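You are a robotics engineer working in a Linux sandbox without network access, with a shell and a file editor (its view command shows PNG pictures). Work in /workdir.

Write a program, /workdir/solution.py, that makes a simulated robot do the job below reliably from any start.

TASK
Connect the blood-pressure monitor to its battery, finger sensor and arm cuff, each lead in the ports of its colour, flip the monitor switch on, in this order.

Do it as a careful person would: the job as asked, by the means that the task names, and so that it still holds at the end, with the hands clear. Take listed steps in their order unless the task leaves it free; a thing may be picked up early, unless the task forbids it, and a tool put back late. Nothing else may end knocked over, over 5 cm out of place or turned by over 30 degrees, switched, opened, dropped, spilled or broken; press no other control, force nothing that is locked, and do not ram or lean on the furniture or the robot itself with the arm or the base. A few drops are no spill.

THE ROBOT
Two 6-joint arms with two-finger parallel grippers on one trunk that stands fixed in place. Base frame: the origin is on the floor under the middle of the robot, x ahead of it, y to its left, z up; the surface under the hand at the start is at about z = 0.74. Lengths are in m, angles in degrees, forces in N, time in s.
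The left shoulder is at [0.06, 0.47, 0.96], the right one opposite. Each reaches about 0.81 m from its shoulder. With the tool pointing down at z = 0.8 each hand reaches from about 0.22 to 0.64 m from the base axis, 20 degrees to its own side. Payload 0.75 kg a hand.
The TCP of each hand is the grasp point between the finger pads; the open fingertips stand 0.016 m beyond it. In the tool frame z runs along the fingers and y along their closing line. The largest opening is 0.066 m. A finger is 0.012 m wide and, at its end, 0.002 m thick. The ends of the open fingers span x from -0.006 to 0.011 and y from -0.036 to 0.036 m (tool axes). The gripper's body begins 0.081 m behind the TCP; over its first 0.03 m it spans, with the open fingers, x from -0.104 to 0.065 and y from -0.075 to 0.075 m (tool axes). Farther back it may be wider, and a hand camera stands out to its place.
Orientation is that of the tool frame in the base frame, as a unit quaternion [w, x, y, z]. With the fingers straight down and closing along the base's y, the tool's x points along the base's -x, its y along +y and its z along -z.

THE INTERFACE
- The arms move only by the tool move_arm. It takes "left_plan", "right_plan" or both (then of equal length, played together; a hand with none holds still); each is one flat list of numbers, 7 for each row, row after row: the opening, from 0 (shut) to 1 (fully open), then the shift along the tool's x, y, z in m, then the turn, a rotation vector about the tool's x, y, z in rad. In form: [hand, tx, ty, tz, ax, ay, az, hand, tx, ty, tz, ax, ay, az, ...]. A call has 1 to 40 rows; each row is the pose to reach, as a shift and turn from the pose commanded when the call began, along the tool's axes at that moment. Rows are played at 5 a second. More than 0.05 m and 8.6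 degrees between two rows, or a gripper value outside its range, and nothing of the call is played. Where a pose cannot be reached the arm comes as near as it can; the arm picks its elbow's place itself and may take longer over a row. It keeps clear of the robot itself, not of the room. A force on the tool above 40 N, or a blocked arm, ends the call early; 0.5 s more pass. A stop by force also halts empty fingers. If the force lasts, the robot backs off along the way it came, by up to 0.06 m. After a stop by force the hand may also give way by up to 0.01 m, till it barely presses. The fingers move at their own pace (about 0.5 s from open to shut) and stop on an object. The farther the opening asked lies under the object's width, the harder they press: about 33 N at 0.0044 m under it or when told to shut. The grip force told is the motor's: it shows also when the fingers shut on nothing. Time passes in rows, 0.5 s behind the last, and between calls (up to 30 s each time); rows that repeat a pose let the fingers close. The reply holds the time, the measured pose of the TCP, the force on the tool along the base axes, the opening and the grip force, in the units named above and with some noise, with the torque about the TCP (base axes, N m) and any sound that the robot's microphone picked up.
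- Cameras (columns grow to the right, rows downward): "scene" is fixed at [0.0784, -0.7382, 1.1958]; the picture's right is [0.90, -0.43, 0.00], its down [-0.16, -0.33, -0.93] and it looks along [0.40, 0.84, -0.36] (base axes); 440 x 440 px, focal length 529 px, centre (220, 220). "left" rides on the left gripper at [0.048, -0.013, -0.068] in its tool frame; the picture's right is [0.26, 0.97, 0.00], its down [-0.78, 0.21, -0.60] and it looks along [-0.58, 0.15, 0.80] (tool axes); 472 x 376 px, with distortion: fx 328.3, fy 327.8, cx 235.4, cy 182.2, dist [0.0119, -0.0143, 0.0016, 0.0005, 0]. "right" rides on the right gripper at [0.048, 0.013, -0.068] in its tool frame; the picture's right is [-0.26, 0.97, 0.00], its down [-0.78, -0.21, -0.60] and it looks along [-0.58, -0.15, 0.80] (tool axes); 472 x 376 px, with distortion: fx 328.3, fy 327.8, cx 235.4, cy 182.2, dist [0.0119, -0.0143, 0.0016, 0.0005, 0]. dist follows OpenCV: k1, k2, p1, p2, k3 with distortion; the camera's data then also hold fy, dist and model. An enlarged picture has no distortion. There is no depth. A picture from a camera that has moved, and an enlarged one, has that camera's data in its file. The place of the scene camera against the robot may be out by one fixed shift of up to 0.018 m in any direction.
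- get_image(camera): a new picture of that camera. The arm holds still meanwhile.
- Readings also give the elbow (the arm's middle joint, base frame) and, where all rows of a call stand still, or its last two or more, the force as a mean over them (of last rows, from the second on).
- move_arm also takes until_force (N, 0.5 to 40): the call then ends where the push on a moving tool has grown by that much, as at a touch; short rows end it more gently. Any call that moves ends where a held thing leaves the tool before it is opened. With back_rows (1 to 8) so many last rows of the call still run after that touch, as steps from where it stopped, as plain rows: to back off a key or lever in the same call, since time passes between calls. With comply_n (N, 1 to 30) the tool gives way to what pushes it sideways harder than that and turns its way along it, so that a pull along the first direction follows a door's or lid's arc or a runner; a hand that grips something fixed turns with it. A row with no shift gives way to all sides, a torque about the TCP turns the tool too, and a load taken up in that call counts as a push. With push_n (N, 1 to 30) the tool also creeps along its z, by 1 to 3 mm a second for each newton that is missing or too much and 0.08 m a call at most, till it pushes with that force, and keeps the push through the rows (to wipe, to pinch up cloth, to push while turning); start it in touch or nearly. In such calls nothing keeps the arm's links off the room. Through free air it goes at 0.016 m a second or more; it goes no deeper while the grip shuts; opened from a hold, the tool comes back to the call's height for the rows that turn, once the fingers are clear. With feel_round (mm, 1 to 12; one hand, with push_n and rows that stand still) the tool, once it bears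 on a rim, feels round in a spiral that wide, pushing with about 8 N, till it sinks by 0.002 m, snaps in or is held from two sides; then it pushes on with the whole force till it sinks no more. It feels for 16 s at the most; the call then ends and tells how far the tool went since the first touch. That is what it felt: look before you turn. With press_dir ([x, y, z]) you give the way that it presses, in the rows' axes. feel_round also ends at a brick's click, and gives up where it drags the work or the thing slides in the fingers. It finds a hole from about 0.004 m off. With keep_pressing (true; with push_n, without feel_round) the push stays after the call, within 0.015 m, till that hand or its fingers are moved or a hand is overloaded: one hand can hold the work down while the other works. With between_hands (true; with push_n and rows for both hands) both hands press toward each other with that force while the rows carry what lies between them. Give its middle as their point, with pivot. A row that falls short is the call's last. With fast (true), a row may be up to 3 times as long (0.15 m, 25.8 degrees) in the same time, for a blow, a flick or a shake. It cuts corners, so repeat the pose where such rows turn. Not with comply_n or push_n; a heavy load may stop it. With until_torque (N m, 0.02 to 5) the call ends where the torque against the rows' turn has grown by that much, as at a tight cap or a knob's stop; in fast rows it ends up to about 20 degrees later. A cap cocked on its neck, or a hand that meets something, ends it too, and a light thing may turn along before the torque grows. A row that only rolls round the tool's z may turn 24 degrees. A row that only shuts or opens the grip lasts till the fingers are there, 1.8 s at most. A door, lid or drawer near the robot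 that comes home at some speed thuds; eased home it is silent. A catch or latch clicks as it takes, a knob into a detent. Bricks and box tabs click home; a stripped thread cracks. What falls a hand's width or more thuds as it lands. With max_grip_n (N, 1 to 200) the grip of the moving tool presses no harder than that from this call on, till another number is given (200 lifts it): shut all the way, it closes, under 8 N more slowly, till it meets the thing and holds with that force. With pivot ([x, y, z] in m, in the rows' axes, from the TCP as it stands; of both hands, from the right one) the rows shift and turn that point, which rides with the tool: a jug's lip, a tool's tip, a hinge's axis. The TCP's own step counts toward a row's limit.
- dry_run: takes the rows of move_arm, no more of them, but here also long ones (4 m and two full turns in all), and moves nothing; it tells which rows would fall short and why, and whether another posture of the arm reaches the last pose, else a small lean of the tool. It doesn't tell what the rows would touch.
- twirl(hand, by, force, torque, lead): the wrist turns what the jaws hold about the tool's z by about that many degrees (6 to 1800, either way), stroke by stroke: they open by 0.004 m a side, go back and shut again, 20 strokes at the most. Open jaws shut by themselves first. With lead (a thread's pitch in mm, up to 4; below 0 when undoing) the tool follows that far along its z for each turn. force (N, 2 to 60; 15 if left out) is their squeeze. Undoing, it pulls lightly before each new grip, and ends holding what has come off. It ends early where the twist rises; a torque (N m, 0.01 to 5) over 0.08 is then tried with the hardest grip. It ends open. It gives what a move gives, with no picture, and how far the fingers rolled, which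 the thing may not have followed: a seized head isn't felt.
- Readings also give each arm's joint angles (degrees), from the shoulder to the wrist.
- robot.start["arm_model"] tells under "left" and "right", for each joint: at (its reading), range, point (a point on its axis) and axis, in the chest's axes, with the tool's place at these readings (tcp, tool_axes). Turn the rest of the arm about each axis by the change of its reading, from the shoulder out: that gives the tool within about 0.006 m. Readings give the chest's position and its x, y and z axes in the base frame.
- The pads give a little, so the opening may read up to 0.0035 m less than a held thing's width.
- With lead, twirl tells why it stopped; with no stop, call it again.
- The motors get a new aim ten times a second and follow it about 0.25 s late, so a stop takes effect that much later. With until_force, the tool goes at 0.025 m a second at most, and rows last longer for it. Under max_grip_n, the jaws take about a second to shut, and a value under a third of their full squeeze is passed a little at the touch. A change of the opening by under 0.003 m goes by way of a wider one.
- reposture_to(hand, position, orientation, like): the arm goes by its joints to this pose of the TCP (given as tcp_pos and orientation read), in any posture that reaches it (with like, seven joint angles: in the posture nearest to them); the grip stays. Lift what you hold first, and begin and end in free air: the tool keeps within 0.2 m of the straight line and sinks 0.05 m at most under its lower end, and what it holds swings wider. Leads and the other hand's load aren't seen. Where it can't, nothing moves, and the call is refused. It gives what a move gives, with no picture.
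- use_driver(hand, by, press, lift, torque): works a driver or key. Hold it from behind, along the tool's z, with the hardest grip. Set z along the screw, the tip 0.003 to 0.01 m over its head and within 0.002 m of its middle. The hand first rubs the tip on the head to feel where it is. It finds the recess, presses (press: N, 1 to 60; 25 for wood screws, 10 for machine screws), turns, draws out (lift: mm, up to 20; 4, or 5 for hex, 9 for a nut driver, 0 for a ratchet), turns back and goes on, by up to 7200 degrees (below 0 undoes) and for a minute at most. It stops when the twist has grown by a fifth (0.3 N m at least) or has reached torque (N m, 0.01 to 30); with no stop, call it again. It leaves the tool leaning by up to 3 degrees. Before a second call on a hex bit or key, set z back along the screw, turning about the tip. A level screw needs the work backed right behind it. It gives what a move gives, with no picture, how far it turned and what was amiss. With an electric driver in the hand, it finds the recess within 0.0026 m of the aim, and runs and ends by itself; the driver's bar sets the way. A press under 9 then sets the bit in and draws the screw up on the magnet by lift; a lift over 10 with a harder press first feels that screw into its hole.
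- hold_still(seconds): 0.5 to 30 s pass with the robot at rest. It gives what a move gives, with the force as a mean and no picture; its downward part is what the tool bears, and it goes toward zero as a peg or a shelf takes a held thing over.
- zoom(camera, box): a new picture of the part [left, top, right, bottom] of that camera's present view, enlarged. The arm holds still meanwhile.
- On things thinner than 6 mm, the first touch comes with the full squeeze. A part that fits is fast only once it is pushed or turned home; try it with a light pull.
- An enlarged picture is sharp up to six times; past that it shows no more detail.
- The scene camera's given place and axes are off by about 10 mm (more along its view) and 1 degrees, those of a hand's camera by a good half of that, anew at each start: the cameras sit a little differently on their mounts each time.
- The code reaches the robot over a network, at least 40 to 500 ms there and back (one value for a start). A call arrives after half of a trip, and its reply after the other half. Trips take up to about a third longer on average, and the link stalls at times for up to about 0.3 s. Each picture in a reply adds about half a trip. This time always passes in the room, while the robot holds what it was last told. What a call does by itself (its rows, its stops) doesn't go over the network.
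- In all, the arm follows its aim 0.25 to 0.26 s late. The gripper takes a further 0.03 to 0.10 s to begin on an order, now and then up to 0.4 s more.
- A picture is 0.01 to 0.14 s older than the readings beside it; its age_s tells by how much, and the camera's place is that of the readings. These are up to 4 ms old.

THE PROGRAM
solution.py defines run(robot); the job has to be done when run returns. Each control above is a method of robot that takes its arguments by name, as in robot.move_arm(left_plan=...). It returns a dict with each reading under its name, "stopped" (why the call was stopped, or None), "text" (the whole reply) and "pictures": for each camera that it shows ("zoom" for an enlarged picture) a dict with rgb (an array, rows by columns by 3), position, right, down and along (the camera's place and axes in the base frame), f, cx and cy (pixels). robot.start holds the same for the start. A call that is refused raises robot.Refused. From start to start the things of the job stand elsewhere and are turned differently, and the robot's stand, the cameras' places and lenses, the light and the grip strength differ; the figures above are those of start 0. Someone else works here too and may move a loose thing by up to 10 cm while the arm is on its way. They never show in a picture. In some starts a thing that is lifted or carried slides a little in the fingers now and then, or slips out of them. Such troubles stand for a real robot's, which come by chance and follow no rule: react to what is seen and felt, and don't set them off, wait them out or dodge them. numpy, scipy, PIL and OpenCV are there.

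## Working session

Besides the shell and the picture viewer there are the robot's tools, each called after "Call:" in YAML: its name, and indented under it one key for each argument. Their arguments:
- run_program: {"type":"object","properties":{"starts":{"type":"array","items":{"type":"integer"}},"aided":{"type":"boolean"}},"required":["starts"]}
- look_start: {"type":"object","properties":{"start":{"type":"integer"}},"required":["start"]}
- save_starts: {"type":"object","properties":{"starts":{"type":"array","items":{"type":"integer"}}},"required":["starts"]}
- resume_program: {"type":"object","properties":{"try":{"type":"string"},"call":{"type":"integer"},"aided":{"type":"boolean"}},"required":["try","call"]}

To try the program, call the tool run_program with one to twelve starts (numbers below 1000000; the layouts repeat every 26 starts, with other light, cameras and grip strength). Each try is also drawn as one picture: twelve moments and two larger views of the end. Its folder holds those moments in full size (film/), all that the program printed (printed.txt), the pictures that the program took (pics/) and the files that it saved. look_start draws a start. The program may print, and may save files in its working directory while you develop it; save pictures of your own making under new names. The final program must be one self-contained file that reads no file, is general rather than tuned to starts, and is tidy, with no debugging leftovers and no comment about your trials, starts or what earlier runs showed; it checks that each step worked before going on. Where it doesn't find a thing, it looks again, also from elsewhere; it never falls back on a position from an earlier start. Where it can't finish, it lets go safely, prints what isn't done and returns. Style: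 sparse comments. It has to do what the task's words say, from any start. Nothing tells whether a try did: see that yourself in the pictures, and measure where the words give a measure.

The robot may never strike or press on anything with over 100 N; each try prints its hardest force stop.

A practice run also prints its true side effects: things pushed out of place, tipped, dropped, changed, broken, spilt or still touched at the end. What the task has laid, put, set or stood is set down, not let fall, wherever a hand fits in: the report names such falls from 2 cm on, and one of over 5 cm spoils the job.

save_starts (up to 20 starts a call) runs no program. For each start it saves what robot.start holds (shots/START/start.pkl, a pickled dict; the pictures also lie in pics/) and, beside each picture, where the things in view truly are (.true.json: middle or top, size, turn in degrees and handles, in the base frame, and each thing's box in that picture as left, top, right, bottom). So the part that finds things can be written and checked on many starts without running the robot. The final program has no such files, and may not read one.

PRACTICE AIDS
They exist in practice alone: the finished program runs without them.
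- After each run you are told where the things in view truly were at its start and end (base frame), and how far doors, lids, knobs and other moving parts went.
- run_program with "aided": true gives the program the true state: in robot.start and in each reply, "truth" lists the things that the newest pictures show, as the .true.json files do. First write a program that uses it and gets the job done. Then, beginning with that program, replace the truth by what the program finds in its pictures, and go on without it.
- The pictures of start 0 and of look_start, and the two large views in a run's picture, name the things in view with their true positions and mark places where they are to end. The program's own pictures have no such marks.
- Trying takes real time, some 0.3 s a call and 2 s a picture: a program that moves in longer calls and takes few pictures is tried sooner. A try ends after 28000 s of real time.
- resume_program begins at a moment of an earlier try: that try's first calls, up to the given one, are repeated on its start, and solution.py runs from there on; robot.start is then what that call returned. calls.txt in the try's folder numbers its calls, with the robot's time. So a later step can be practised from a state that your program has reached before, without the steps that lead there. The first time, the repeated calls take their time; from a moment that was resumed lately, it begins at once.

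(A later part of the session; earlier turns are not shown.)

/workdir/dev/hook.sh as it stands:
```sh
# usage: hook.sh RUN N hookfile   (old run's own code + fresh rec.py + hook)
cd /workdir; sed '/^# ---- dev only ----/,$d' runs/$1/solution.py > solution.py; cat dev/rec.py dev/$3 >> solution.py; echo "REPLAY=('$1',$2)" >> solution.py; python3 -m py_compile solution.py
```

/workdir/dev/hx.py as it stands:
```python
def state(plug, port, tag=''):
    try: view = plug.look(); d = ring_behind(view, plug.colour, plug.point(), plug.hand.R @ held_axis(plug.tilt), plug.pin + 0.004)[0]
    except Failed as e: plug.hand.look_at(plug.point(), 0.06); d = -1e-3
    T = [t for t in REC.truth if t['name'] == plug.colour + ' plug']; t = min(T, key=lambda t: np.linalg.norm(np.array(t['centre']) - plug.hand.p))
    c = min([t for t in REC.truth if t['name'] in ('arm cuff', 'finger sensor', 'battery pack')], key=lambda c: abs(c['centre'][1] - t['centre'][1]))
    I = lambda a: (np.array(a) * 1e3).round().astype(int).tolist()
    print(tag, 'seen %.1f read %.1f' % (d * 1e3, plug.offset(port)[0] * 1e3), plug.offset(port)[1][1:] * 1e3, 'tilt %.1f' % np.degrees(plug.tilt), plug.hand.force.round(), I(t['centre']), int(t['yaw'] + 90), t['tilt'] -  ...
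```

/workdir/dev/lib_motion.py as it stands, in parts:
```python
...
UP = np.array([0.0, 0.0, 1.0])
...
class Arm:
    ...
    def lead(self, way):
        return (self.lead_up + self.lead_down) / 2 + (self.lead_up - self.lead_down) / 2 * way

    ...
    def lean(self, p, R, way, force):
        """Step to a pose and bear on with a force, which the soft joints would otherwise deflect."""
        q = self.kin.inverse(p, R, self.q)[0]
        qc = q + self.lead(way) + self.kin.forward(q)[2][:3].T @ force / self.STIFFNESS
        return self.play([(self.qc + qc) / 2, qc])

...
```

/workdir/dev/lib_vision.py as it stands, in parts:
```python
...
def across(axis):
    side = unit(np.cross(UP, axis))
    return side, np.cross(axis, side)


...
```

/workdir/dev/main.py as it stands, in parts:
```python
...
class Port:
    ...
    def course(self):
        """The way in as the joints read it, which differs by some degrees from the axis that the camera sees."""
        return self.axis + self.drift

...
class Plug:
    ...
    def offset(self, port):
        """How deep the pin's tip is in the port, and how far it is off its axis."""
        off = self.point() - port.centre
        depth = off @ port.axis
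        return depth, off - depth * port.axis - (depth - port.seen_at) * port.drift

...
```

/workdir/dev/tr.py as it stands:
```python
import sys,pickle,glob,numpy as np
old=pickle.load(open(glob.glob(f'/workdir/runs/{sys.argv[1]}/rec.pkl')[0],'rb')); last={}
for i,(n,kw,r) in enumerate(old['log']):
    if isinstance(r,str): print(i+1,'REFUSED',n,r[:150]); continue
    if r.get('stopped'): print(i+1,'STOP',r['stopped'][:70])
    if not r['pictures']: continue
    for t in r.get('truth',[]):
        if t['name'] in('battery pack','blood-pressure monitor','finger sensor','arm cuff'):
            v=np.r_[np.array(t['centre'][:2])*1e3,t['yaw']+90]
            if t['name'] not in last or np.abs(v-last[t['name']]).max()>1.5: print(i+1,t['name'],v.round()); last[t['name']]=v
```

```bash
cd /workdir/dev; python3 ins.py "03[0-4]_*" 2>&1 | grep -i -E "orange|start" | cut -c1-200 | head -120
```

```text
start0   113 l black  blood- depth  -1.0 side -1.0 up  0.4 dyaw   0 tilt   1 cz  0 | read  -0.4 [-0.  -0.5  0.5] 0 ok   F 7 0.0 44.2
start0   159 l black  batter depth -35.4 side -2.0 up -1.7 dyaw  -4 tilt   3 cz -3 | read 159 aim -33.9 [ 0.2 -0.7 MISS F 0 0.0 40.7
start0   181 l black  batter depth  -1.0 side -1.9 up  0.4 dyaw   0 tilt   1 cz  0 | read  -0.7 [ 0.2 -1.2 -0.1] 0 ok   F 8 0.0 40.9
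start0   387 r blue   blood- depth   1.0 side -0.0 up  0.0 dyaw   0 tilt   0 cz  0 | read  -0.8 [0.  0.6 0.3] 0.0  ok   F 9 0.0 44.4
start0   455 r blue   finger depth   1.0 side -0.3 up  1.0 dyaw   0 tilt   0 cz  1 | read  -0.3 [-0.1 -0.3  0.7] 0 ok   F 11 0.0 44.5
start10   61 l black  batter depth  -1.4 side -0.5 up  0.4 dyaw   0 tilt   1 cz  0 | read  -1.2 [0.  0.1 0.2] 1.2  ok   F 10 0.0 44.6
start10  120 l black  blood- depth  -0.7 side -0.4 up  0.8 dyaw   0 tilt   2 cz  0 | read  -1.6 [-0.   0.1  0.2] 0 ok   F 8 0.0 44.5
start10  244 r blue   blood- depth  -0.3 side -0.9 up  1.0 dyaw  -1 tilt   0 cz  1 | read  -0.9 [-0.   0.   0.7] 1 ok   F 5 0.0 44.0
start10  301 r blue   finger depth  -1.0 side  0.8 up  0.0 dyaw  -1 tilt   0 cz  0 | read  -1.4 [-0.1  1.3 -0.1] 0 ok   F 12 0.0 43.9
start10  368 l orange blood- depth   1.0 side -0.3 up  0.6 dyaw   0 tilt   1 cz  0 | read  -1.3 [-0.   0.1 -0.6] 0 ok   F 13 0.0 44.4
start10  445 r orange arm cu depth   0.2 side -1.6 up  0.0 dyaw   0 tilt   0 cz  0 | read  -0.8 [-0.  -0.3 -0.5] 0 ok   F 11 0.0 43.3
start12   83 l black  blood- depth  -1.0 side -0.4 up  0.4 dyaw  -1 tilt   1 cz  0 | read  -0.8 [-0.   0.3 -0. ] 0 ok   F 8 0.0 43.6
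start12  144 l black  batter depth  -1.3 side  0.5 up  1.4 dyaw  -1 tilt   1 cz  1 | read  -1.0 [-0.1  0.3  0.8] 0 ok   F 14 0.0 43.1
start12  264 r blue   blood- depth   0.0 side -0.0 up -0.5 dyaw   0 tilt  -1 cz  0 | read  -1.5 [ 0.  -0.3 -0.2] 0 ok   F 12 0.0 43.9
start12  327 r blue   finger depth   0.5 side -0.9 up  1.5 dyaw  -1 tilt   1 cz  1 | read  -0.5 [-0.1 -0.8  0.7] 0 ok   F 11 0.0 43.8
start12  394 l orange blood- depth   1.0 side -1.6 up  1.0 dyaw  -1 tilt   0 cz  1 | read  -0.4 [ 0.1 -1.1  1.6] 0 ok   F 15 0.0 44.8
start12  486 r orange arm cu depth   0.4 side -0.4 up  0.0 dyaw   1 tilt   0 cz  0 | read  -0.6 [-0.   0.   0.4] 0 ok   F 9 0.0 43.6
start2   147 l black  batter depth  -0.6 side -1.0 up  0.4 dyaw   1 tilt   1 cz  0 | read  -1.4 [ 0.1 -0.1  0.5] 0 ok   F 11 0.0 41.3
start2   213 l black  blood- depth  -1.7 side -0.8 up -0.6 dyaw  -1 tilt   1 cz -1 | read  -0.8 [-0.   0.2 -0.3] 0 ok   F 8 0.0 41.0
start2   310 r blue   finger depth   1.0 side -0.6 up  0.5 dyaw   0 tilt   1 cz  0 | read  -0.4 [-0.  -0.1  0.6] 0 ok   F 11 0.0 43.5
start2   382 r blue   blood- depth  -1.3 side  1.6 up  0.0 dyaw   0 tilt   0 cz  0 | read  -1.4 [-0.   0.7 -0.1] 0 ok   F 5 0.0 42.9
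start2   446 l orange blood- depth  -1.0 side -0.3 up -1.0 dyaw   0 tilt   0 cz -1 | read  -1.3 [-0.  -0.3 -0.8] 0 ok   F 14 0.0 41.3
start2   504 r orange arm cu depth -44.7 side -8.2 up  4.6 dyaw   4 tilt   1 cz  4 | read 504 MISS orange          MISS F 0 0.0 40.4
start2   525 r orange arm cu depth  -0.4 side  0.3 up -1.0 dyaw   0 tilt   0 cz -1 | read  -0.8 [ 0.   0.4 -0.8] 0 ok   F 9 0.0 40.4
start4   113 l black  batter depth  -1.7 side -1.6 up  1.4 dyaw   0 tilt   1 cz  1 | read  -0.5 [ 0.1 -0.3  0.7] 0 ok   F 11 0.0 43.6
start4   176 l black  blood- depth  -1.3 side  0.4 up  0.8 dyaw   0 tilt   2 cz  0 | read  -0.9 [ 0.  -0.2  0.5] 0 ok   F 5 0.0 44.5
start4   250 r blue   blood- depth   0.3 side  0.4 up  0.0 dyaw   0 tilt   0 cz  0 | read  -1.2 [0.  0.5 0.1] 0.8  ok   F 11 0.0 43.3
start4   316 r blue   finger depth   1.0 side  0.6 up  0.0 dyaw   0 tilt   0 cz  0 | read  -0.5 [ 0.   1.  -0.1] 0 ok   F 11 0.0 43.0
start4   384 l orange blood- depth  -0.0 side  0.3 up  0.0 dyaw   0 tilt   0 cz  0 | read  -0.9 [ 0.  -0.4  0.5] 0 ok   F 15 0.0 43.4
start4   458 r orange arm cu depth   2.0 side -0.8 up  0.0 dyaw   1 tilt   0 cz  0 | read  -1.4 [-0.1 -1.5 -0.1] 0 ok   F 12 0.0 44.5
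start6    55 l black  blood- depth  -1.2 side -0.6 up  0.4 dyaw  -1 tilt   1 cz  0 | read  -0.4 [-0.   0.5 -0.4] 0 ok   F 12 0.0 44.3
start6   119 l black  batter depth  -2.4 side -0.1 up  0.4 dyaw   0 tilt   1 cz  0 | read  -1.3 [ 0.1 -0.5  0.6] 0 ok   F 13 0.0 44.5
start6   239 r blue   blood- depth   0.9 side -0.4 up  0.0 dyaw   0 tilt   0 cz  0 | read  -1.1 [-0.   0.1  0.7] 0 ok   F 8 0.0 44.4
start6   303 r blue   finger depth   1.9 side -0.7 up  0.5 dyaw   0 tilt   1 cz  0 | read  -1.2 [-0.  -0.2  0.3] 0 ok   F 12 0.0 42.8
start6   368 l orange blood- depth  -0.2 side -1.8 up  1.0 dyaw   0 tilt   0 cz  1 | read  -1.0 [ 0.1 -1.   1. ] 0 ok   F 13 0.0 44.2
start6   441 r orange arm cu depth   0.8 side  0.1 up  0.0 dyaw   0 tilt   0 cz  0 | read  -1.5 [-0.  -0.2 -0.1] 0 ok   F 11 0.0 44.8
start0   111 l black  blood- depth  -2.0 side -0.4 up  0.4 dyaw  -1 tilt   1 cz  0 | read  -1.3 [-0.   0.4  0.5] 0 ok   F 13 0.0 46.3
start0   175 l black  batter depth  -2.0 side -1.7 up  0.4 dyaw   0 tilt   1 cz  0 | read  -1.3 [ 0.  -0.1 -0.2] 0 ok   F 16 0.0 44.3
start0   356 r blue   blood- depth   0.0 side -0.0 up  0.0 dyaw   0 tilt   0 cz  0 | read  -1.4 [0.  0.2 0.1] 0.0  ok   F 8 0.0 45.8
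start0   419 r blue   finger depth   0.3 side -1.5 up -2.0 dyaw   0 tilt   0 cz -2 | read  -1.3 [-0.1 -0.5 -1.4] 0 ok   F 15 0.0 43.9
start0   489 l orange blood- depth  -1.0 side  0.6 up  0.0 dyaw   1 tilt   0 cz  0 | read  -1.4 [0.  0.4 0. ] 0.4  ok   F 16 0.0 44.8
start0   561 r orange arm cu depth   1.0 side -1.1 up  0.0 dyaw   1 tilt   0 cz  0 | read  -1.4 [0.  0.1 0.2] 0.3  ok   F 11 7.0 46.3
start13   58 l black  batter depth  -3.3 side -0.6 up -0.6 dyaw   0 tilt   1 cz -1 | read  -1.6 [ 0.  -0.3 -0.4] 0 ok   F 7 0.0 42.9
start13  179 l black  blood- depth  -0.0 side -1.4 up  0.4 dyaw  -1 tilt   1 cz  0 | read  -0.2 [-0.  -0.1  0.6] 0 ok   F 12 0.0 44.7
start13  261 r blue   blood- depth -56.1 side -1.2 up -6.5 dyaw   4 tilt  -1 cz -6 | read 261 MISS blue            MISS F 0 0.0 43.8
start13  351 r blue   blood- depth -55.0 side -5.6 up -3.5 dyaw   3 tilt  -1 cz -3 | read 351 MISS blue            MISS F 0 0.0 44.1
start13  400 r blue   blood- depth -54.1 side -1.2 up -1.5 dyaw   4 tilt  -1 cz -1 | read 400 MISS blue            MISS F 0 0.0 44.2
start13  449 r blue   blood- depth -54.0 side -1.6 up -0.5 dyaw   3 tilt  -1 cz  0 | read 449 MISS blue            MISS F 0 0.0 44.0
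start13  498 r blue   blood- depth -54.1 side  0.8 up  0.5 dyaw   4 tilt  -1 cz  1 | read 498 MISS blue            MISS F 0 0.0 43.8
start13  546 r blue   blood- depth -54.1 side  0.8 up  0.5 dyaw   4 tilt  -1 cz  1 | read 546 MISS blue            MISS F 0 0.0 43.9
start13  595 r blue   blood- depth -54.1 side  0.8 up -1.5 dyaw   4 tilt  -1 cz -1 | read 595 MISS blue            MISS F 0 0.0 44.0
start13  644 r blue   blood- depth -55.1 side -1.2 up -1.5 dyaw   4 tilt  -1 cz -1 | read 644 MISS blue            MISS F 0 0.0 44.1
start13  693 r blue   blood- depth -55.1 side -1.2 up  0.5 dyaw   4 tilt  -1 cz  1 | read 693 MISS blue            MISS F 0 0.0 43.7
start13  741 r blue   blood- depth -53.1 side -0.2 up  0.5 dyaw   4 tilt  -1 cz  1 | read 741 MISS blue            MISS F 0 0.0 44.3
start13  789 r blue   blood- depth -55.1 side -0.2 up  0.9 dyaw   4 tilt   2 cz  0 | read 789 MISS blue            MISS F 0 0.0 41.4
start15   56 l black  blood- depth  -2.0 side -1.0 up -0.6 dyaw   0 tilt   1 cz -1 | read  -1.4 [-0.  -0.6 -0.3] 0 ok   F 10 0.0 43.6
start15  119 l black  batter depth  -1.0 side -1.0 up  0.8 dyaw   0 tilt   2 cz  0 | read  -0.6 [ 0.  -0.3  0.2] 0 ok   F 7 0.0 44.0
start15  238 r blue   blood- depth   1.0 side -0.0 up  0.0 dyaw   0 tilt   0 cz  0 | read  -1.2 [-0.  -0.3 -0.2] 0 ok   F 10 0.0 44.7
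start15  305 r blue   finger depth  -0.2 side  1.2 up  0.5 dyaw   0 tilt   1 cz  0 | read  -1.1 [-0.  -0.2 -0.3] 0 ok   F 12 0.0 45.4
start15  371 l orange blood- depth  -1.0 side -1.0 up -1.0 dyaw   0 tilt   0 cz -1 | read  -1.3 [-0.  -1.9 -0.6] 0 ok   F 10 0.0 44.5
start15  443 r orange arm cu depth  -0.6 side -1.1 up  0.0 dyaw   0 tilt   0 cz  0 | read  -0.8 [-0.3 -1.3 -0.7] 0 ok   F 12 7.0 41.5
start16   56 l black  batter depth  -3.0 side -0.6 up -0.6 dyaw   0 tilt   1 cz -1 | read  -1.4 [ 0.  -0.2 -0.7] 0 ok   F 11 0.0 44.5
start16  117 l black  blood- depth  -2.0 side -1.0 up  0.4 dyaw   0 tilt   1 cz  0 | read  -1.1 [ 0.  -1.2  0.5] 0 ok   F 11 0.0 44.2
start16  236 r blue   blood- depth  -1.0 side -0.0 up -0.5 dyaw   0 tilt   1 cz -1 | read  -1.0 [ 0.  -0.1 -0.8] 0 ok   F 7 0.0 44.2
start16  300 r blue   finger depth  -0.1 side -1.8 up  0.0 dyaw   0 tilt   0 cz  0 | read  -0.1 [-0.1 -0.6 -0.3] 0 ok   F 12 0.0 44.9
start16  364 l orange blood- depth  -1.0 side  0.0 up  0.0 dyaw   0 tilt   0 cz  0 | read  -1.4 [-0.  -0.2 -0.3] 0 ok   F 10 0.0 45.1
start16  441 r orange arm cu depth  -0.5 side -2.1 up  0.0 dyaw   0 tilt   0 cz  0 | read  -1.3 [-0.  -0.3 -0.2] 0 ok   F 13 0.0 44.4
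start18   59 l black  batter depth  -2.5 side -0.4 up -0.6 dyaw   0 tilt   1 cz -1 | read  -1.0 [-0.2  1.5 -0.4] 0 ok   F 9 0.0 42.4
start18  122 l black  blood- depth   0.0 side -1.0 up -0.6 dyaw   0 tilt   1 cz -1 | read  -0.9 [ 0.  -0.7 -0.5] 0 ok   F 8 0.0 43.6
start18  226 r blue   blood- depth   1.0 side -0.5 up  1.0 dyaw   1 tilt   0 cz  1 | read  -0.7 [ 0.  -0.4  0.8] 0 ok   F 9 0.0 44.0
start18  295 r blue   finger depth   0.0 side -1.0 up  0.0 dyaw   0 tilt   0 cz  0 | read  -0.9 [-0.  -0.   0.2] 0 ok   F 10 0.0 43.7
start18  363 l orange blood- depth   1.0 side  0.0 up -1.0 dyaw   0 tilt   0 cz -1 | read  -0.4 [-0.  -0.  -0.6] 0 ok   F 14 0.0 43.8
start18  437 r orange arm cu depth   1.9 side -1.2 up  1.0 dyaw   1 tilt   0 cz  1 | read  -0.5 [-0.  -0.6  0.8] 0 ok   F 11 0.0 45.1
start19   60 l black  blood- depth   0.5 side -0.9 up -0.6 dyaw   0 tilt   1 cz -1 | read  -1.3 [ 0.1 -0.9 -0.5] 0 ok   F 5 0.0 43.2
start19  122 l black  batter depth  -0.4 side -0.2 up  0.4 dyaw   0 tilt   1 cz  0 | read  -1.4 [-0.   0.2  0.4] 1 ok   F 7 0.0 43.7
start19  198 r blue   blood- depth   1.3 side  0.5 up  1.0 dyaw   1 tilt   0 cz  1 | read  -0.6 [-0.1  1.4  0.4] 0 ok   F 6 0.0 44.6
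start19  263 r blue   finger depth   0.9 side  0.1 up -1.0 dyaw   0 tilt   0 cz -1 | read  -1.5 [ 0.1 -0.4 -1.4] 0 ok   F 12 0.0 47.8
start19  378 l orange blood- depth  -0.1 side  0.1 up  0.0 dyaw   1 tilt   0 cz  0 | read  -1.4 [ 0.  -0.1 -0.2] 0 ok   F 11 0.0 43.6
start13   60 l black  batter depth  -3.3 side -1.6 up -0.6 dyaw   0 tilt   1 cz -1 | read  -1.6 [ 0.   0.  -0.6] 0 ok   F 12 0.0 44.4
start13  119 l black  blood- depth   0.0 side -1.0 up  0.4 dyaw   0 tilt   1 cz  0 | read  -0.8 [ 0.  -0.1 -0.2] 0 ok   F 10 0.0 44.6
start13  229 r blue   blood- depth  -0.0 side  0.5 up  1.5 dyaw   1 tilt   1 cz  1 | read  -1.1 [0.1 0.6 0.6] 0.0  ok   F 7 0.0 43.4
start13  304 r blue   finger depth  -0.4 side  0.6 up  0.0 dyaw  -1 tilt   0 cz  0 | read  -1.3 [ 0.1  0.7 -0. ] 0 ok   F 14 0.0 43.7
start13  370 l orange blood- depth  -1.0 side -1.4 up  0.0 dyaw   1 tilt   0 cz  0 | read  -1.5 [-0.  -0.6 -0. ] 0 ok   F 15 0.0 44.1
start13  452 r orange arm cu depth  -0.1 side  0.1 up  0.0 dyaw   1 tilt   0 cz  0 | read  -1.6 [-0.1 -0.3 -0.2] 0 ok   F 9 0.0 43.1
start19   74 l black  blood- depth  -0.4 side  0.2 up -0.6 dyaw   0 tilt   1 cz -1 | read  -0.3 [-0.   0.6 -0.4] 0 ok   F 12 0.0 43.7
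start19  143 l black  batter depth  -1.3 side  1.3 up  1.4 dyaw   1 tilt   1 cz  1 | read  -1.5 [-0.1  0.5  0.3] 0 ok   F 14 0.0 43.2
start19  246 r blue   blood- depth   1.3 side -0.5 up  1.0 dyaw   1 tilt   0 cz  1 | read  -1.0 [-0.1  0.3  0.7] 0 ok   F 11 0.0 43.6
start19  321 r blue   finger depth   0.9 side  0.1 up -1.0 dyaw   0 tilt   0 cz -1 | read  -1.4 [-0.1  0.6 -1.2] 0 ok   F 15 0.0 44.2
start19  394 l orange blood- depth   1.0 side  0.4 up  0.0 dyaw   0 tilt   0 cz  0 | read  -1.0 [-0.   0.   0.5] 0 ok   F 11 0.0 45.4
start19  465 r orange arm cu depth   1.1 side -0.0 up  0.6 dyaw   1 tilt   1 cz  0 | read  -0.7 [0.  0.6 0.5] 0.0  ok   F 11 0.0 43.6
start21  114 l black  blood- depth  -1.2 side -0.6 up  0.4 dyaw  -1 tilt   1 cz  0 | read  -0.5 [ 0.  -0.3  0.1] 0 ok   F 9 0.0 45.1
start21  173 l black  batter depth  -3.0 side  0.0 up  0.4 dyaw   0 tilt   1 cz  0 | read  -1.2 [-0.  -0.1  0.4] 0 ok   F 11 0.0 44.5
start21  250 r blue   finger depth  -1.0 side -0.2 up  1.0 dyaw   0 tilt   0 cz  1 | read  -1.2 [-0.1 -0.7 -0.3] 0 ok   F 14 0.0 43.1
start21  326 r blue   blood- depth  -1.0 side  0.7 up -1.0 dyaw   0 tilt   0 cz -1 | read  -1.0 [-0.   0.7 -1. ] 0 ok   F 6 0.0 43.8
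start21  386 l orange blood- depth  -0.1 side  0.2 up  0.0 dyaw   0 tilt   0 cz  0 | read  -0.5 [-0.  -0.3  0.4] 0 ok   F 15 0.0 44.4
start21  465 r orange arm cu depth  -0.0 side  0.3 up  1.0 dyaw   1 tilt   0 cz  1 | read  -0.6 [0.  0.1 0.6] 0.0  ok   F 10 0.0 44.5
start22   65 l black  blood- depth  -0.0 side -0.4 up  0.4 dyaw  -1 tilt   1 cz  0 | read  -1.2 [ 0.  -0.2  0.1] 0 MISS F 6 0.0 43.7
start22   97 l black  blood- depth   0.0 side  1.0 up -1.0 dyaw   0 tilt   0 cz -1 | read  -1.0 [ 0.   0.6 -1.3] 1 ok   F 10 0.0 43.6
start22  156 l black  batter depth  -2.1 side  0.3 up  0.4 dyaw  -1 tilt   1 cz  0 | read  -0.5 [-0.   0.2  0.6] 0 ok   F 8 0.0 43.6
start22  253 r blue   blood- depth   0.0 side -0.0 up -0.5 dyaw   0 tilt  -1 cz  0 | read  -0.7 [-0.   0.4 -0.2] 0 ok   F 14 0.0 43.6
start22  322 r blue   finger depth  -0.2 side -0.3 up  0.0 dyaw   1 tilt   0 cz  0 | read  -1.4 [-0.   0.  -0.4] 0 ok   F 13 0.0 44.0
start22  394 l orange blood- depth  -0.0 side  1.6 up -2.0 dyaw   1 tilt   0 cz -2 | read  -1.4 [-0.   1.1 -1.4] 0 ok   F 13 0.0 43.9
start22  470 r orange arm cu depth   1.0 side -1.6 up  0.0 dyaw  -1 tilt   0 cz  0 | read  -0.7 [ 0.  -0.6  0.5] 0 ok   F 5 0.0 43.6
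start24   64 l black  batter depth  -1.1 side  1.2 up  0.4 dyaw  -1 tilt   1 cz  0 | read  -0.6 [-0.2  0.8 -0.1] 0 ok   F 14 0.0 44.2
start24  127 l black  blood- depth   0.0 side -0.0 up  0.4 dyaw   0 tilt   1 cz  0 | read  0.3 [-0.  0. -0.] 0.0 [ ok   F 6 0.0 44.7
start24  223 r blue   finger depth   0.9 side -1.4 up  0.0 dyaw   1 tilt   0 cz  0 | read  -1.0 [-0.  -0.6  0.4] 0 ok   F 14 0.0 42.5
start24  298 r blue   blood- depth   1.0 side -0.0 up  0.0 dyaw   0 tilt   0 cz  0 | read  -0.9 [0.  0.3 0.5] 0.0  ok   F 13 0.0 43.0
start25   62 l black  blood- depth  -1.0 side -1.0 up  0.4 dyaw   0 tilt   1 cz  0 | read  -0.8 [-0.  -0.9  0.5] 0 ok   F 11 0.0 43.9
start25  127 l black  batter depth  -0.3 side  1.2 up -0.6 dyaw  -1 tilt   1 cz -1 | read  -0.6 [-0.1  0.7 -1. ] 0 ok   F 15 0.0 44.2
start25  249 r blue   blood- depth  -1.0 side  0.5 up -0.5 dyaw   1 tilt   1 cz -1 | read  -1.4 [-0.   0.3 -0.7] 0 ok   F 8 0.0 41.7
start25  316 r blue   finger depth   0.0 side  0.0 up  0.0 dyaw   0 tilt   0 cz  0 | read  -1.0 [-0.  -0.  -0.3] 0 ok   F 10 0.0 44.4
start25  385 l orange blood- depth   1.0 side -1.0 up  0.0 dyaw   0 tilt   0 cz  0 | read  -1.0 [-0.  -0.5  0.2] 0 ok   F 13 0.0 44.5
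start25  458 r orange arm cu depth   0.4 side -0.7 up  0.0 dyaw   0 tilt   0 cz  0 | read  -0.6 [ 0.   0.8 -0.1] 0 ok   F 11 0.0 42.4
start27   60 l black  batter depth  -2.0 side -0.4 up  0.4 dyaw   0 tilt   1 cz  0 | read  -1.2 [ 0.   0.  -0.3] 0 ok   F 9 0.0 44.3
start27  123 l black  blood- depth  -1.0 side  1.0 up -0.6 dyaw   0 tilt   1 cz -1 | read  -1.0 [ 0.   0.3 -1.1] 1 ok   F 9 0.0 43.7
start27  215 r blue   blood- depth  -1.0 side -0.0 up  0.0 dyaw   0 tilt   0 cz  0 | read  -1.3 [ 0.1 -0.7 -0.6] 0 ok   F 9 0.0 44.0
start27  277 r blue   finger depth  -0.4 side -0.0 up  1.0 dyaw   0 tilt   0 cz  1 | read  -0.9 [ 0.  -0.2  0.6] 0 ok   F 10 0.0 44.9
start27  342 l orange blood- depth   1.0 side -0.6 up  0.0 dyaw  -1 tilt   0 cz  0 | read  -1.4 [ 0.  -0.8 -0. ] 0 ok   F 18 0.0 44.7
start27  434 r orange arm cu depth  -0.2 side  0.4 up  0.0 dyaw   0 tilt   0 cz  0 | read  -0.2 [0.1 0.8 0.8] 0.0  ok   F 8 0.0 44.7
start29   62 l black  blood- depth  -0.1 side  0.4 up  1.4 dyaw   0 tilt   1 cz  1 | read  -0.8 [-0.1 -0.1  1.1] 0 ok   F 11 0.0 44.2
```

```bash
cd /workdir/dev; cat > h8.py <<'EOF'
def HOOK(n):
    plug, port, way = n['Plug'], n['Port'], n['way']; hand = plug.hand
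    hand.qc = hand.q + hand.lead(way)
    state(plug, port)
    R, base = hand.R, hand.p
    side = across(port.axis)[0]
    print(port.axis*57.3, port.course()*57.3, way, side*57.3)
    depth, step, force = plug.offset(port)[0], 0.001, 4
    for k in range(18):
        if 'snap' in hand.heard or force > 16.5 or depth > 0.035: break
        hand.lean(base + ((hand.p - base) @ port.axis + step) * port.course(), R, way, force * port.course() + (LAT * side - DOWN * UP) * (depth > 0.012))
        gain, depth = plug.offset(port)[0] - depth, plug.offset(port)[0]
        if depth > 0.019: state(plug, port, round(force))
        force += np.clip(3 - 1700 * gain, 0, 2.5); step = np.clip(gain + 0.0005, 0.001, 0.003)
DOWN, LAT = 0.0, 3.0
EOF
cat hx.py h8.py > hh.py; sh hook.sh 034_start40 539 hh.py
```

```text
(no output)
```

Call:
resume_program:
  try: "034_start40"
  call: 539
  aided: true

```text
start 40: the program ran to its end; ended at 791 s after 25 calls; force stops 0; side effects: vm orange lead b is still touched; picture: runs/036_start40/film.png
truly, at the start (base frame, m): orange lead middle [0.314, -0.052, 0.743]; orange plug middle [0.413, 0.05, 0.747], turned -56.0 degrees; orange plug middle [0.446, 0.001, 0.747], turned -56.0 degrees; black lead middle [0.344, 0.137, 0.743]; black plug middle [0.449, 0.217, 0.747], turned -65.0 degrees; black plug middle [0.474, 0.163, 0.747], turned -65.0 degrees; blue lead middle [0.291, -0.291, 0.743]; blue plug middle [0.413, -0.235, 0.746], turned -78.0 degrees; blue plug middle [0.426, -0.293, 0.746], turned -78.0 degrees; monitor switch middle [0.564, -0.003, 0.915], turned to -10.0 degrees (shut -10.0, open 10.0); arm cuff middle [0.567, -0.27, 0.854], turned -97.0 degrees; finger sensor middle [0.59, -0.101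, 0.798], turned -92.0 degrees; blood-pressure monitor middle [0.589, 0.083, 0.843], turned -87.0 degrees
truly, at the end (base frame, m): orange lead middle [0.396, -0.085, 0.761]; orange plug middle [0.521, 0.079, 0.785], turned -87.0 degrees; orange plug middle [0.504, -0.261, 0.786], turned -97.0 degrees; black lead middle [0.378, 0.197, 0.76]; black plug middle [0.504, 0.278, 0.785], turned -79.0 degrees; black plug middle [0.506, 0.153, 0.785], turned -87.0 degrees; blue lead middle [0.385, -0.053, 0.761]; blue plug middle [0.517, 0.004, 0.785], turned -87.0 degrees; blue plug middle [0.513, -0.099, 0.785], turned -92.0 degrees; monitor switch middle [0.564, -0.003, 0.915], turned to -10.0 degrees (shut -10.0, open 10.0); arm cuff middle [0.578, -0.271, 0.855], turned -97.0 degrees; finger sensor middle [0.59, -0.101, 0.798], turned -92.0 degrees; float dome middle [0.425, 0.46, 0.757], turned 90.0 degrees; battery pack middle [0.582, 0.292, 0.808], turned -80.0 degrees; blood-pressure monitor middle [0.59, 0.083, 0.843], turned -87.0 degrees; control knob middle [0.335, 0.515, 0.749], turned 90.0 degrees
truly, parts that move: monitor switch turns from -10 (shut) to 10 (open) degrees: -10 at the start, -10 to -10 on the way, -10 at the end
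 seen 4.0 read 4.7 [-0.5 -0.6] tilt 36.0 [-12.  -6.   4.] [475, -259, 785] -8 0 [777, 793] dev [567, -270, 854] -7 
[57.2  2.6  3.2] [57.7 -6.6  1. ] [-1.  1. -1.  1.  1. -1.] [-2.6 57.2  0. ]
4 seen 18.5 read 19.2 [-0.6 -1.1] tilt 36.1 [-19. -12.   7.] [486, -260, 785] -8 0 [777, 793] dev [567, -270, 854] -7 
4 seen 18.5 read 19.7 [-0.6 -1.2] tilt 36.1 [-21. -11.   7.] [487, -260, 785] -8 0 [777, 793] dev [567, -270, 854] -7 
6 seen 19.0 read 20.3 [-0.7 -1.2] tilt 36.0 [-21.  -8.   6.] [488, -260, 785] -8 0 [777, 793] dev [567, -270, 854] -7 
8 seen 20.0 read 20.8 [-0.7 -1.1] tilt 36.0 [-25. -10.   7.] [488, -260, 785] -8 0 [777, 793] dev [567, -270, 854] -7 
10 seen 21.0 read 22.4 [-0.5 -1.4] tilt 36.0 [-23.  -8.   5.] [490, -261, 785] -8 0 [777, 793] dev [567, -270, 854] -7 
11 seen 22.5 read 24.3 [-0.9 -1.4] tilt 36.1 [-23.  -8.   5.] [492, -261, 785] -8 0 [777, 793] dev [567, -270, 854] -7 
11 seen 23.5 read 25.6 [-0. -1.] tilt 36.2 [-21.  -7.   4.] [494, -260, 786] -7 -1 [778, 794] dev [568, -270, 855] -7 
11 seen 24.5 read 27.7 [ 0.8 -1.2] tilt 36.8 [-15.  -2.   1.] [495, -260, 785] -8 -1 [777, 793] dev [570, -270, 854] -7 
11 seen 26.0 read 31.4 [ 0.1 -1.3] tilt 37.4 [-21.  -7.   4.] [499, -261, 786] -7 -1 [777, 794] dev [573, -270, 855] -7 
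11 seen 25.0 read 35.9 [ 0.2 -1. ] tilt 37.6 [-20.  -7.   3.] [504, -261, 786] -7 -2 [778, 795] dev [578, -271, 855] -7
```

```bash
cd /workdir/dev; sed -i 's/^DOWN, LAT = .*/DOWN, LAT = 6.0, 2.0/; s/    print(port.axis.*//' h8.py; cat hx.py h8.py > hh.py; sh hook.sh 034_start40 539 hh.py
```

```text
(no output)
```

Call:
resume_program:
  try: "034_start40"
  call: 539
  aided: true

```text
start 40: the program ran to its end; ended at 792 s after 26 calls; force stops 0; side effects: vm orange lead b is still touched; vm cuff is still touched; picture: runs/037_start40/film.png
truly, at the start (base frame, m): orange lead middle [0.314, -0.052, 0.743]; orange plug middle [0.413, 0.05, 0.747], turned -56.0 degrees; orange plug middle [0.446, 0.001, 0.747], turned -56.0 degrees; black lead middle [0.344, 0.137, 0.743]; black plug middle [0.449, 0.217, 0.747], turned -65.0 degrees; black plug middle [0.474, 0.163, 0.747], turned -65.0 degrees; blue lead middle [0.291, -0.291, 0.743]; blue plug middle [0.413, -0.235, 0.746], turned -78.0 degrees; blue plug middle [0.426, -0.293, 0.746], turned -78.0 degrees; monitor switch middle [0.564, -0.003, 0.915], turned to -10.0 degrees (shut -10.0, open 10.0); arm cuff middle [0.567, -0.27, 0.854], turned -97.0 degrees; finger sensor middle [0.59, -0.101, 0.798], turned -92.0 degrees; blood-pressure monitor middle [0.589, 0.083, 0.843], turned -87.0 degrees
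truly, at the end (base frame, m): orange lead middle [0.398, -0.087, 0.761]; orange plug middle [0.521, 0.079, 0.785], turned -87.0 degrees; orange plug middle [0.507, -0.265, 0.785], turned -97.0 degrees; black lead middle [0.378, 0.197, 0.76]; black plug middle [0.504, 0.278, 0.785], turned -79.0 degrees; black plug middle [0.506, 0.153, 0.785], turned -87.0 degrees; blue lead middle [0.385, -0.053, 0.761]; blue plug middle [0.517, 0.004, 0.785], turned -87.0 degrees; blue plug middle [0.513, -0.099, 0.785], turned -92.0 degrees; monitor switch middle [0.564, -0.003, 0.915], turned to -10.0 degrees (shut -10.0, open 10.0); arm cuff middle [0.58, -0.274, 0.855], turned -96.0 degrees; finger sensor middle [0.59, -0.101, 0.798], turned -92.0 degrees; float dome middle [0.425, 0.46, 0.757], turned 90.0 degrees; battery pack middle [0.582, 0.292, 0.808], turned -80.0 degrees; blood-pressure monitor middle [0.59, 0.083, 0.843], turned -87.0 degrees; control knob middle [0.335, 0.515, 0.749], turned 90.0 degrees
truly, parts that move: monitor switch turns from -10 (shut) to 10 (open) degrees: -10 at the start, -10 to -10 on the way, -10 at the end
 seen 4.0 read 4.7 [-0.5 -0.6] tilt 36.0 [-12.  -6.   4.] [475, -259, 785] -8 0 [777, 793] dev [567, -270, 854] -7 
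4 seen 18.5 read 19.5 [-0.6 -1.3] tilt 36.0 [-17.  -7.  10.] [487, -260, 785] -8 0 [777, 793] dev [567, -270, 854] -7 
5 seen 18.5 read 20.3 [-0.6 -1.1] tilt 35.5 [-21.  -8.  11.] [487, -260, 785] -8 0 [777, 793] dev [567, -270, 854] -7 
7 seen 18.5 read 20.7 [-0.8 -1.2] tilt 34.9 [-22.  -7.  10.] [488, -261, 785] -8 1 [776, 793] dev [567, -270, 854] -7 
9 seen 19.5 read 21.6 [-0.6 -1.2] tilt 34.7 [-17.  -3.  11.] [489, -261, 784] -8 1 [776, 793] dev [567, -270, 854] -7 
11 seen 20.0 read 22.3 [-0.6 -1.3] tilt 34.7 [-25.  -7.  10.] [490, -261, 784] -8 1 [776, 793] dev [567, -270, 854] -7 
13 seen 20.5 read 22.6 [-0.9 -1.1] tilt 34.7 [-20.  -5.   7.] [490, -261, 784] -7 1 [776, 793] dev [567, -270, 854] -7 
15 seen 21.0 read 23.5 [-0.8 -1.2] tilt 34.8 [-21.  -4.   5.] [491, -261, 785] -7 1 [776, 793] dev [567, -270, 854] -7 
16 seen 22.5 read 26.6 [-1.5 -1.4] tilt 35.3 [-21.  -4.   6.] [494, -262, 785] -7 1 [777, 793] dev [569, -271, 855] -6 
16 seen 23.5 read 32.4 [-2.7 -1.4] tilt 36.1 [-22.  -7.   6.] [500, -263, 785] -8 0 [777, 793] dev [574, -272, 855] -6 
16 seen 24.5 read 38.7 [-3.5 -1.5] tilt 36.5 [-14.  -2.   3.] [507, -265, 785] -7 0 [777, 793] dev [580, -274, 855] -6
```

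```bash
cd /workdir/dev; python3 ins.py "029_*" "03[0-4]_*" 2>/dev/null | grep " ok " | awk '{k=$4" "$5; a[k]=a[k]" "$NF} END{for(k in a) print k":"a[k]}'; for r in ../runs/03[0-4]_*; do python3 tr.py $(basename $r) 2>/dev/null | awk -v r=$(basename $r) '$1>10 && /cuff|sensor|battery|monitor/ {l[$2]=$0} END{for(k in l) print r, l[k]}'; done | head -40
```

```text
blue blood-: 44.0 42.2 45.1 43.8 44.2 43.8 44.4 44.0 43.9 42.9 43.3 44.4 45.8 44.7 44.2 44.0 44.6 43.4 43.6 43.8 43.6 43.0 41.7 44.0 43.5 39.7 44.3 43.4 45.1 44.3 40.3 44.5 43.8
orange blood-: 44.3 43.3 43.9 45.5 44.3 42.4 44.4 44.8 41.3 43.4 44.2 44.8 44.5 45.1 43.8 43.6 44.1 45.4 44.4 43.9 44.5 44.7 45.3 43.6 43.6 45.2 45.2 44.3 42.7 44.9 44.1
black batter: 44.3 43.1 45.1 44.1 43.7 42.6 40.9 44.6 43.1 41.3 43.6 44.5 44.3 42.9 44.0 44.5 42.4 43.7 44.4 43.2 44.5 43.6 44.2 44.2 44.3 44.2 44.1 43.7 43.8 45.1 44.1 43.4 43.9 43.4
orange arm: 43.9 44.0 43.7 43.1 40.4 43.3 43.6 40.4 44.5 44.8 46.3 41.5 44.4 45.1 43.1 43.6 44.5 43.6 42.4 44.7 42.6 44.0 44.5 44.9 44.5 43.1 44.1 43.8
blue finger: 43.7 42.3 43.9 43.7 43.7 44.2 44.5 43.9 43.8 43.5 43.0 42.8 43.9 45.4 44.9 43.7 47.8 43.7 44.2 43.1 44.0 42.5 44.4 44.9 45.0 45.0 44.0 41.2 44.8 43.0 44.2 43.3 44.5
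black blood-: 43.3 43.8 44.5 44.1 43.2 43.3 44.2 44.5 43.6 41.0 44.5 44.3 46.3 44.7 43.6 44.2 43.6 43.2 44.6 43.7 45.1 43.6 44.7 43.9 43.7 44.2 44.4 43.7 43.5 44.9 44.1 42.6 43.8 44.1
032_start22 351 finger sensor [ 526. -114.   10.]
034_start37 333 finger sensor [ 569. -112.    6.]
034_start40 589 arm cuff [ 543. -267.   -7.]
```

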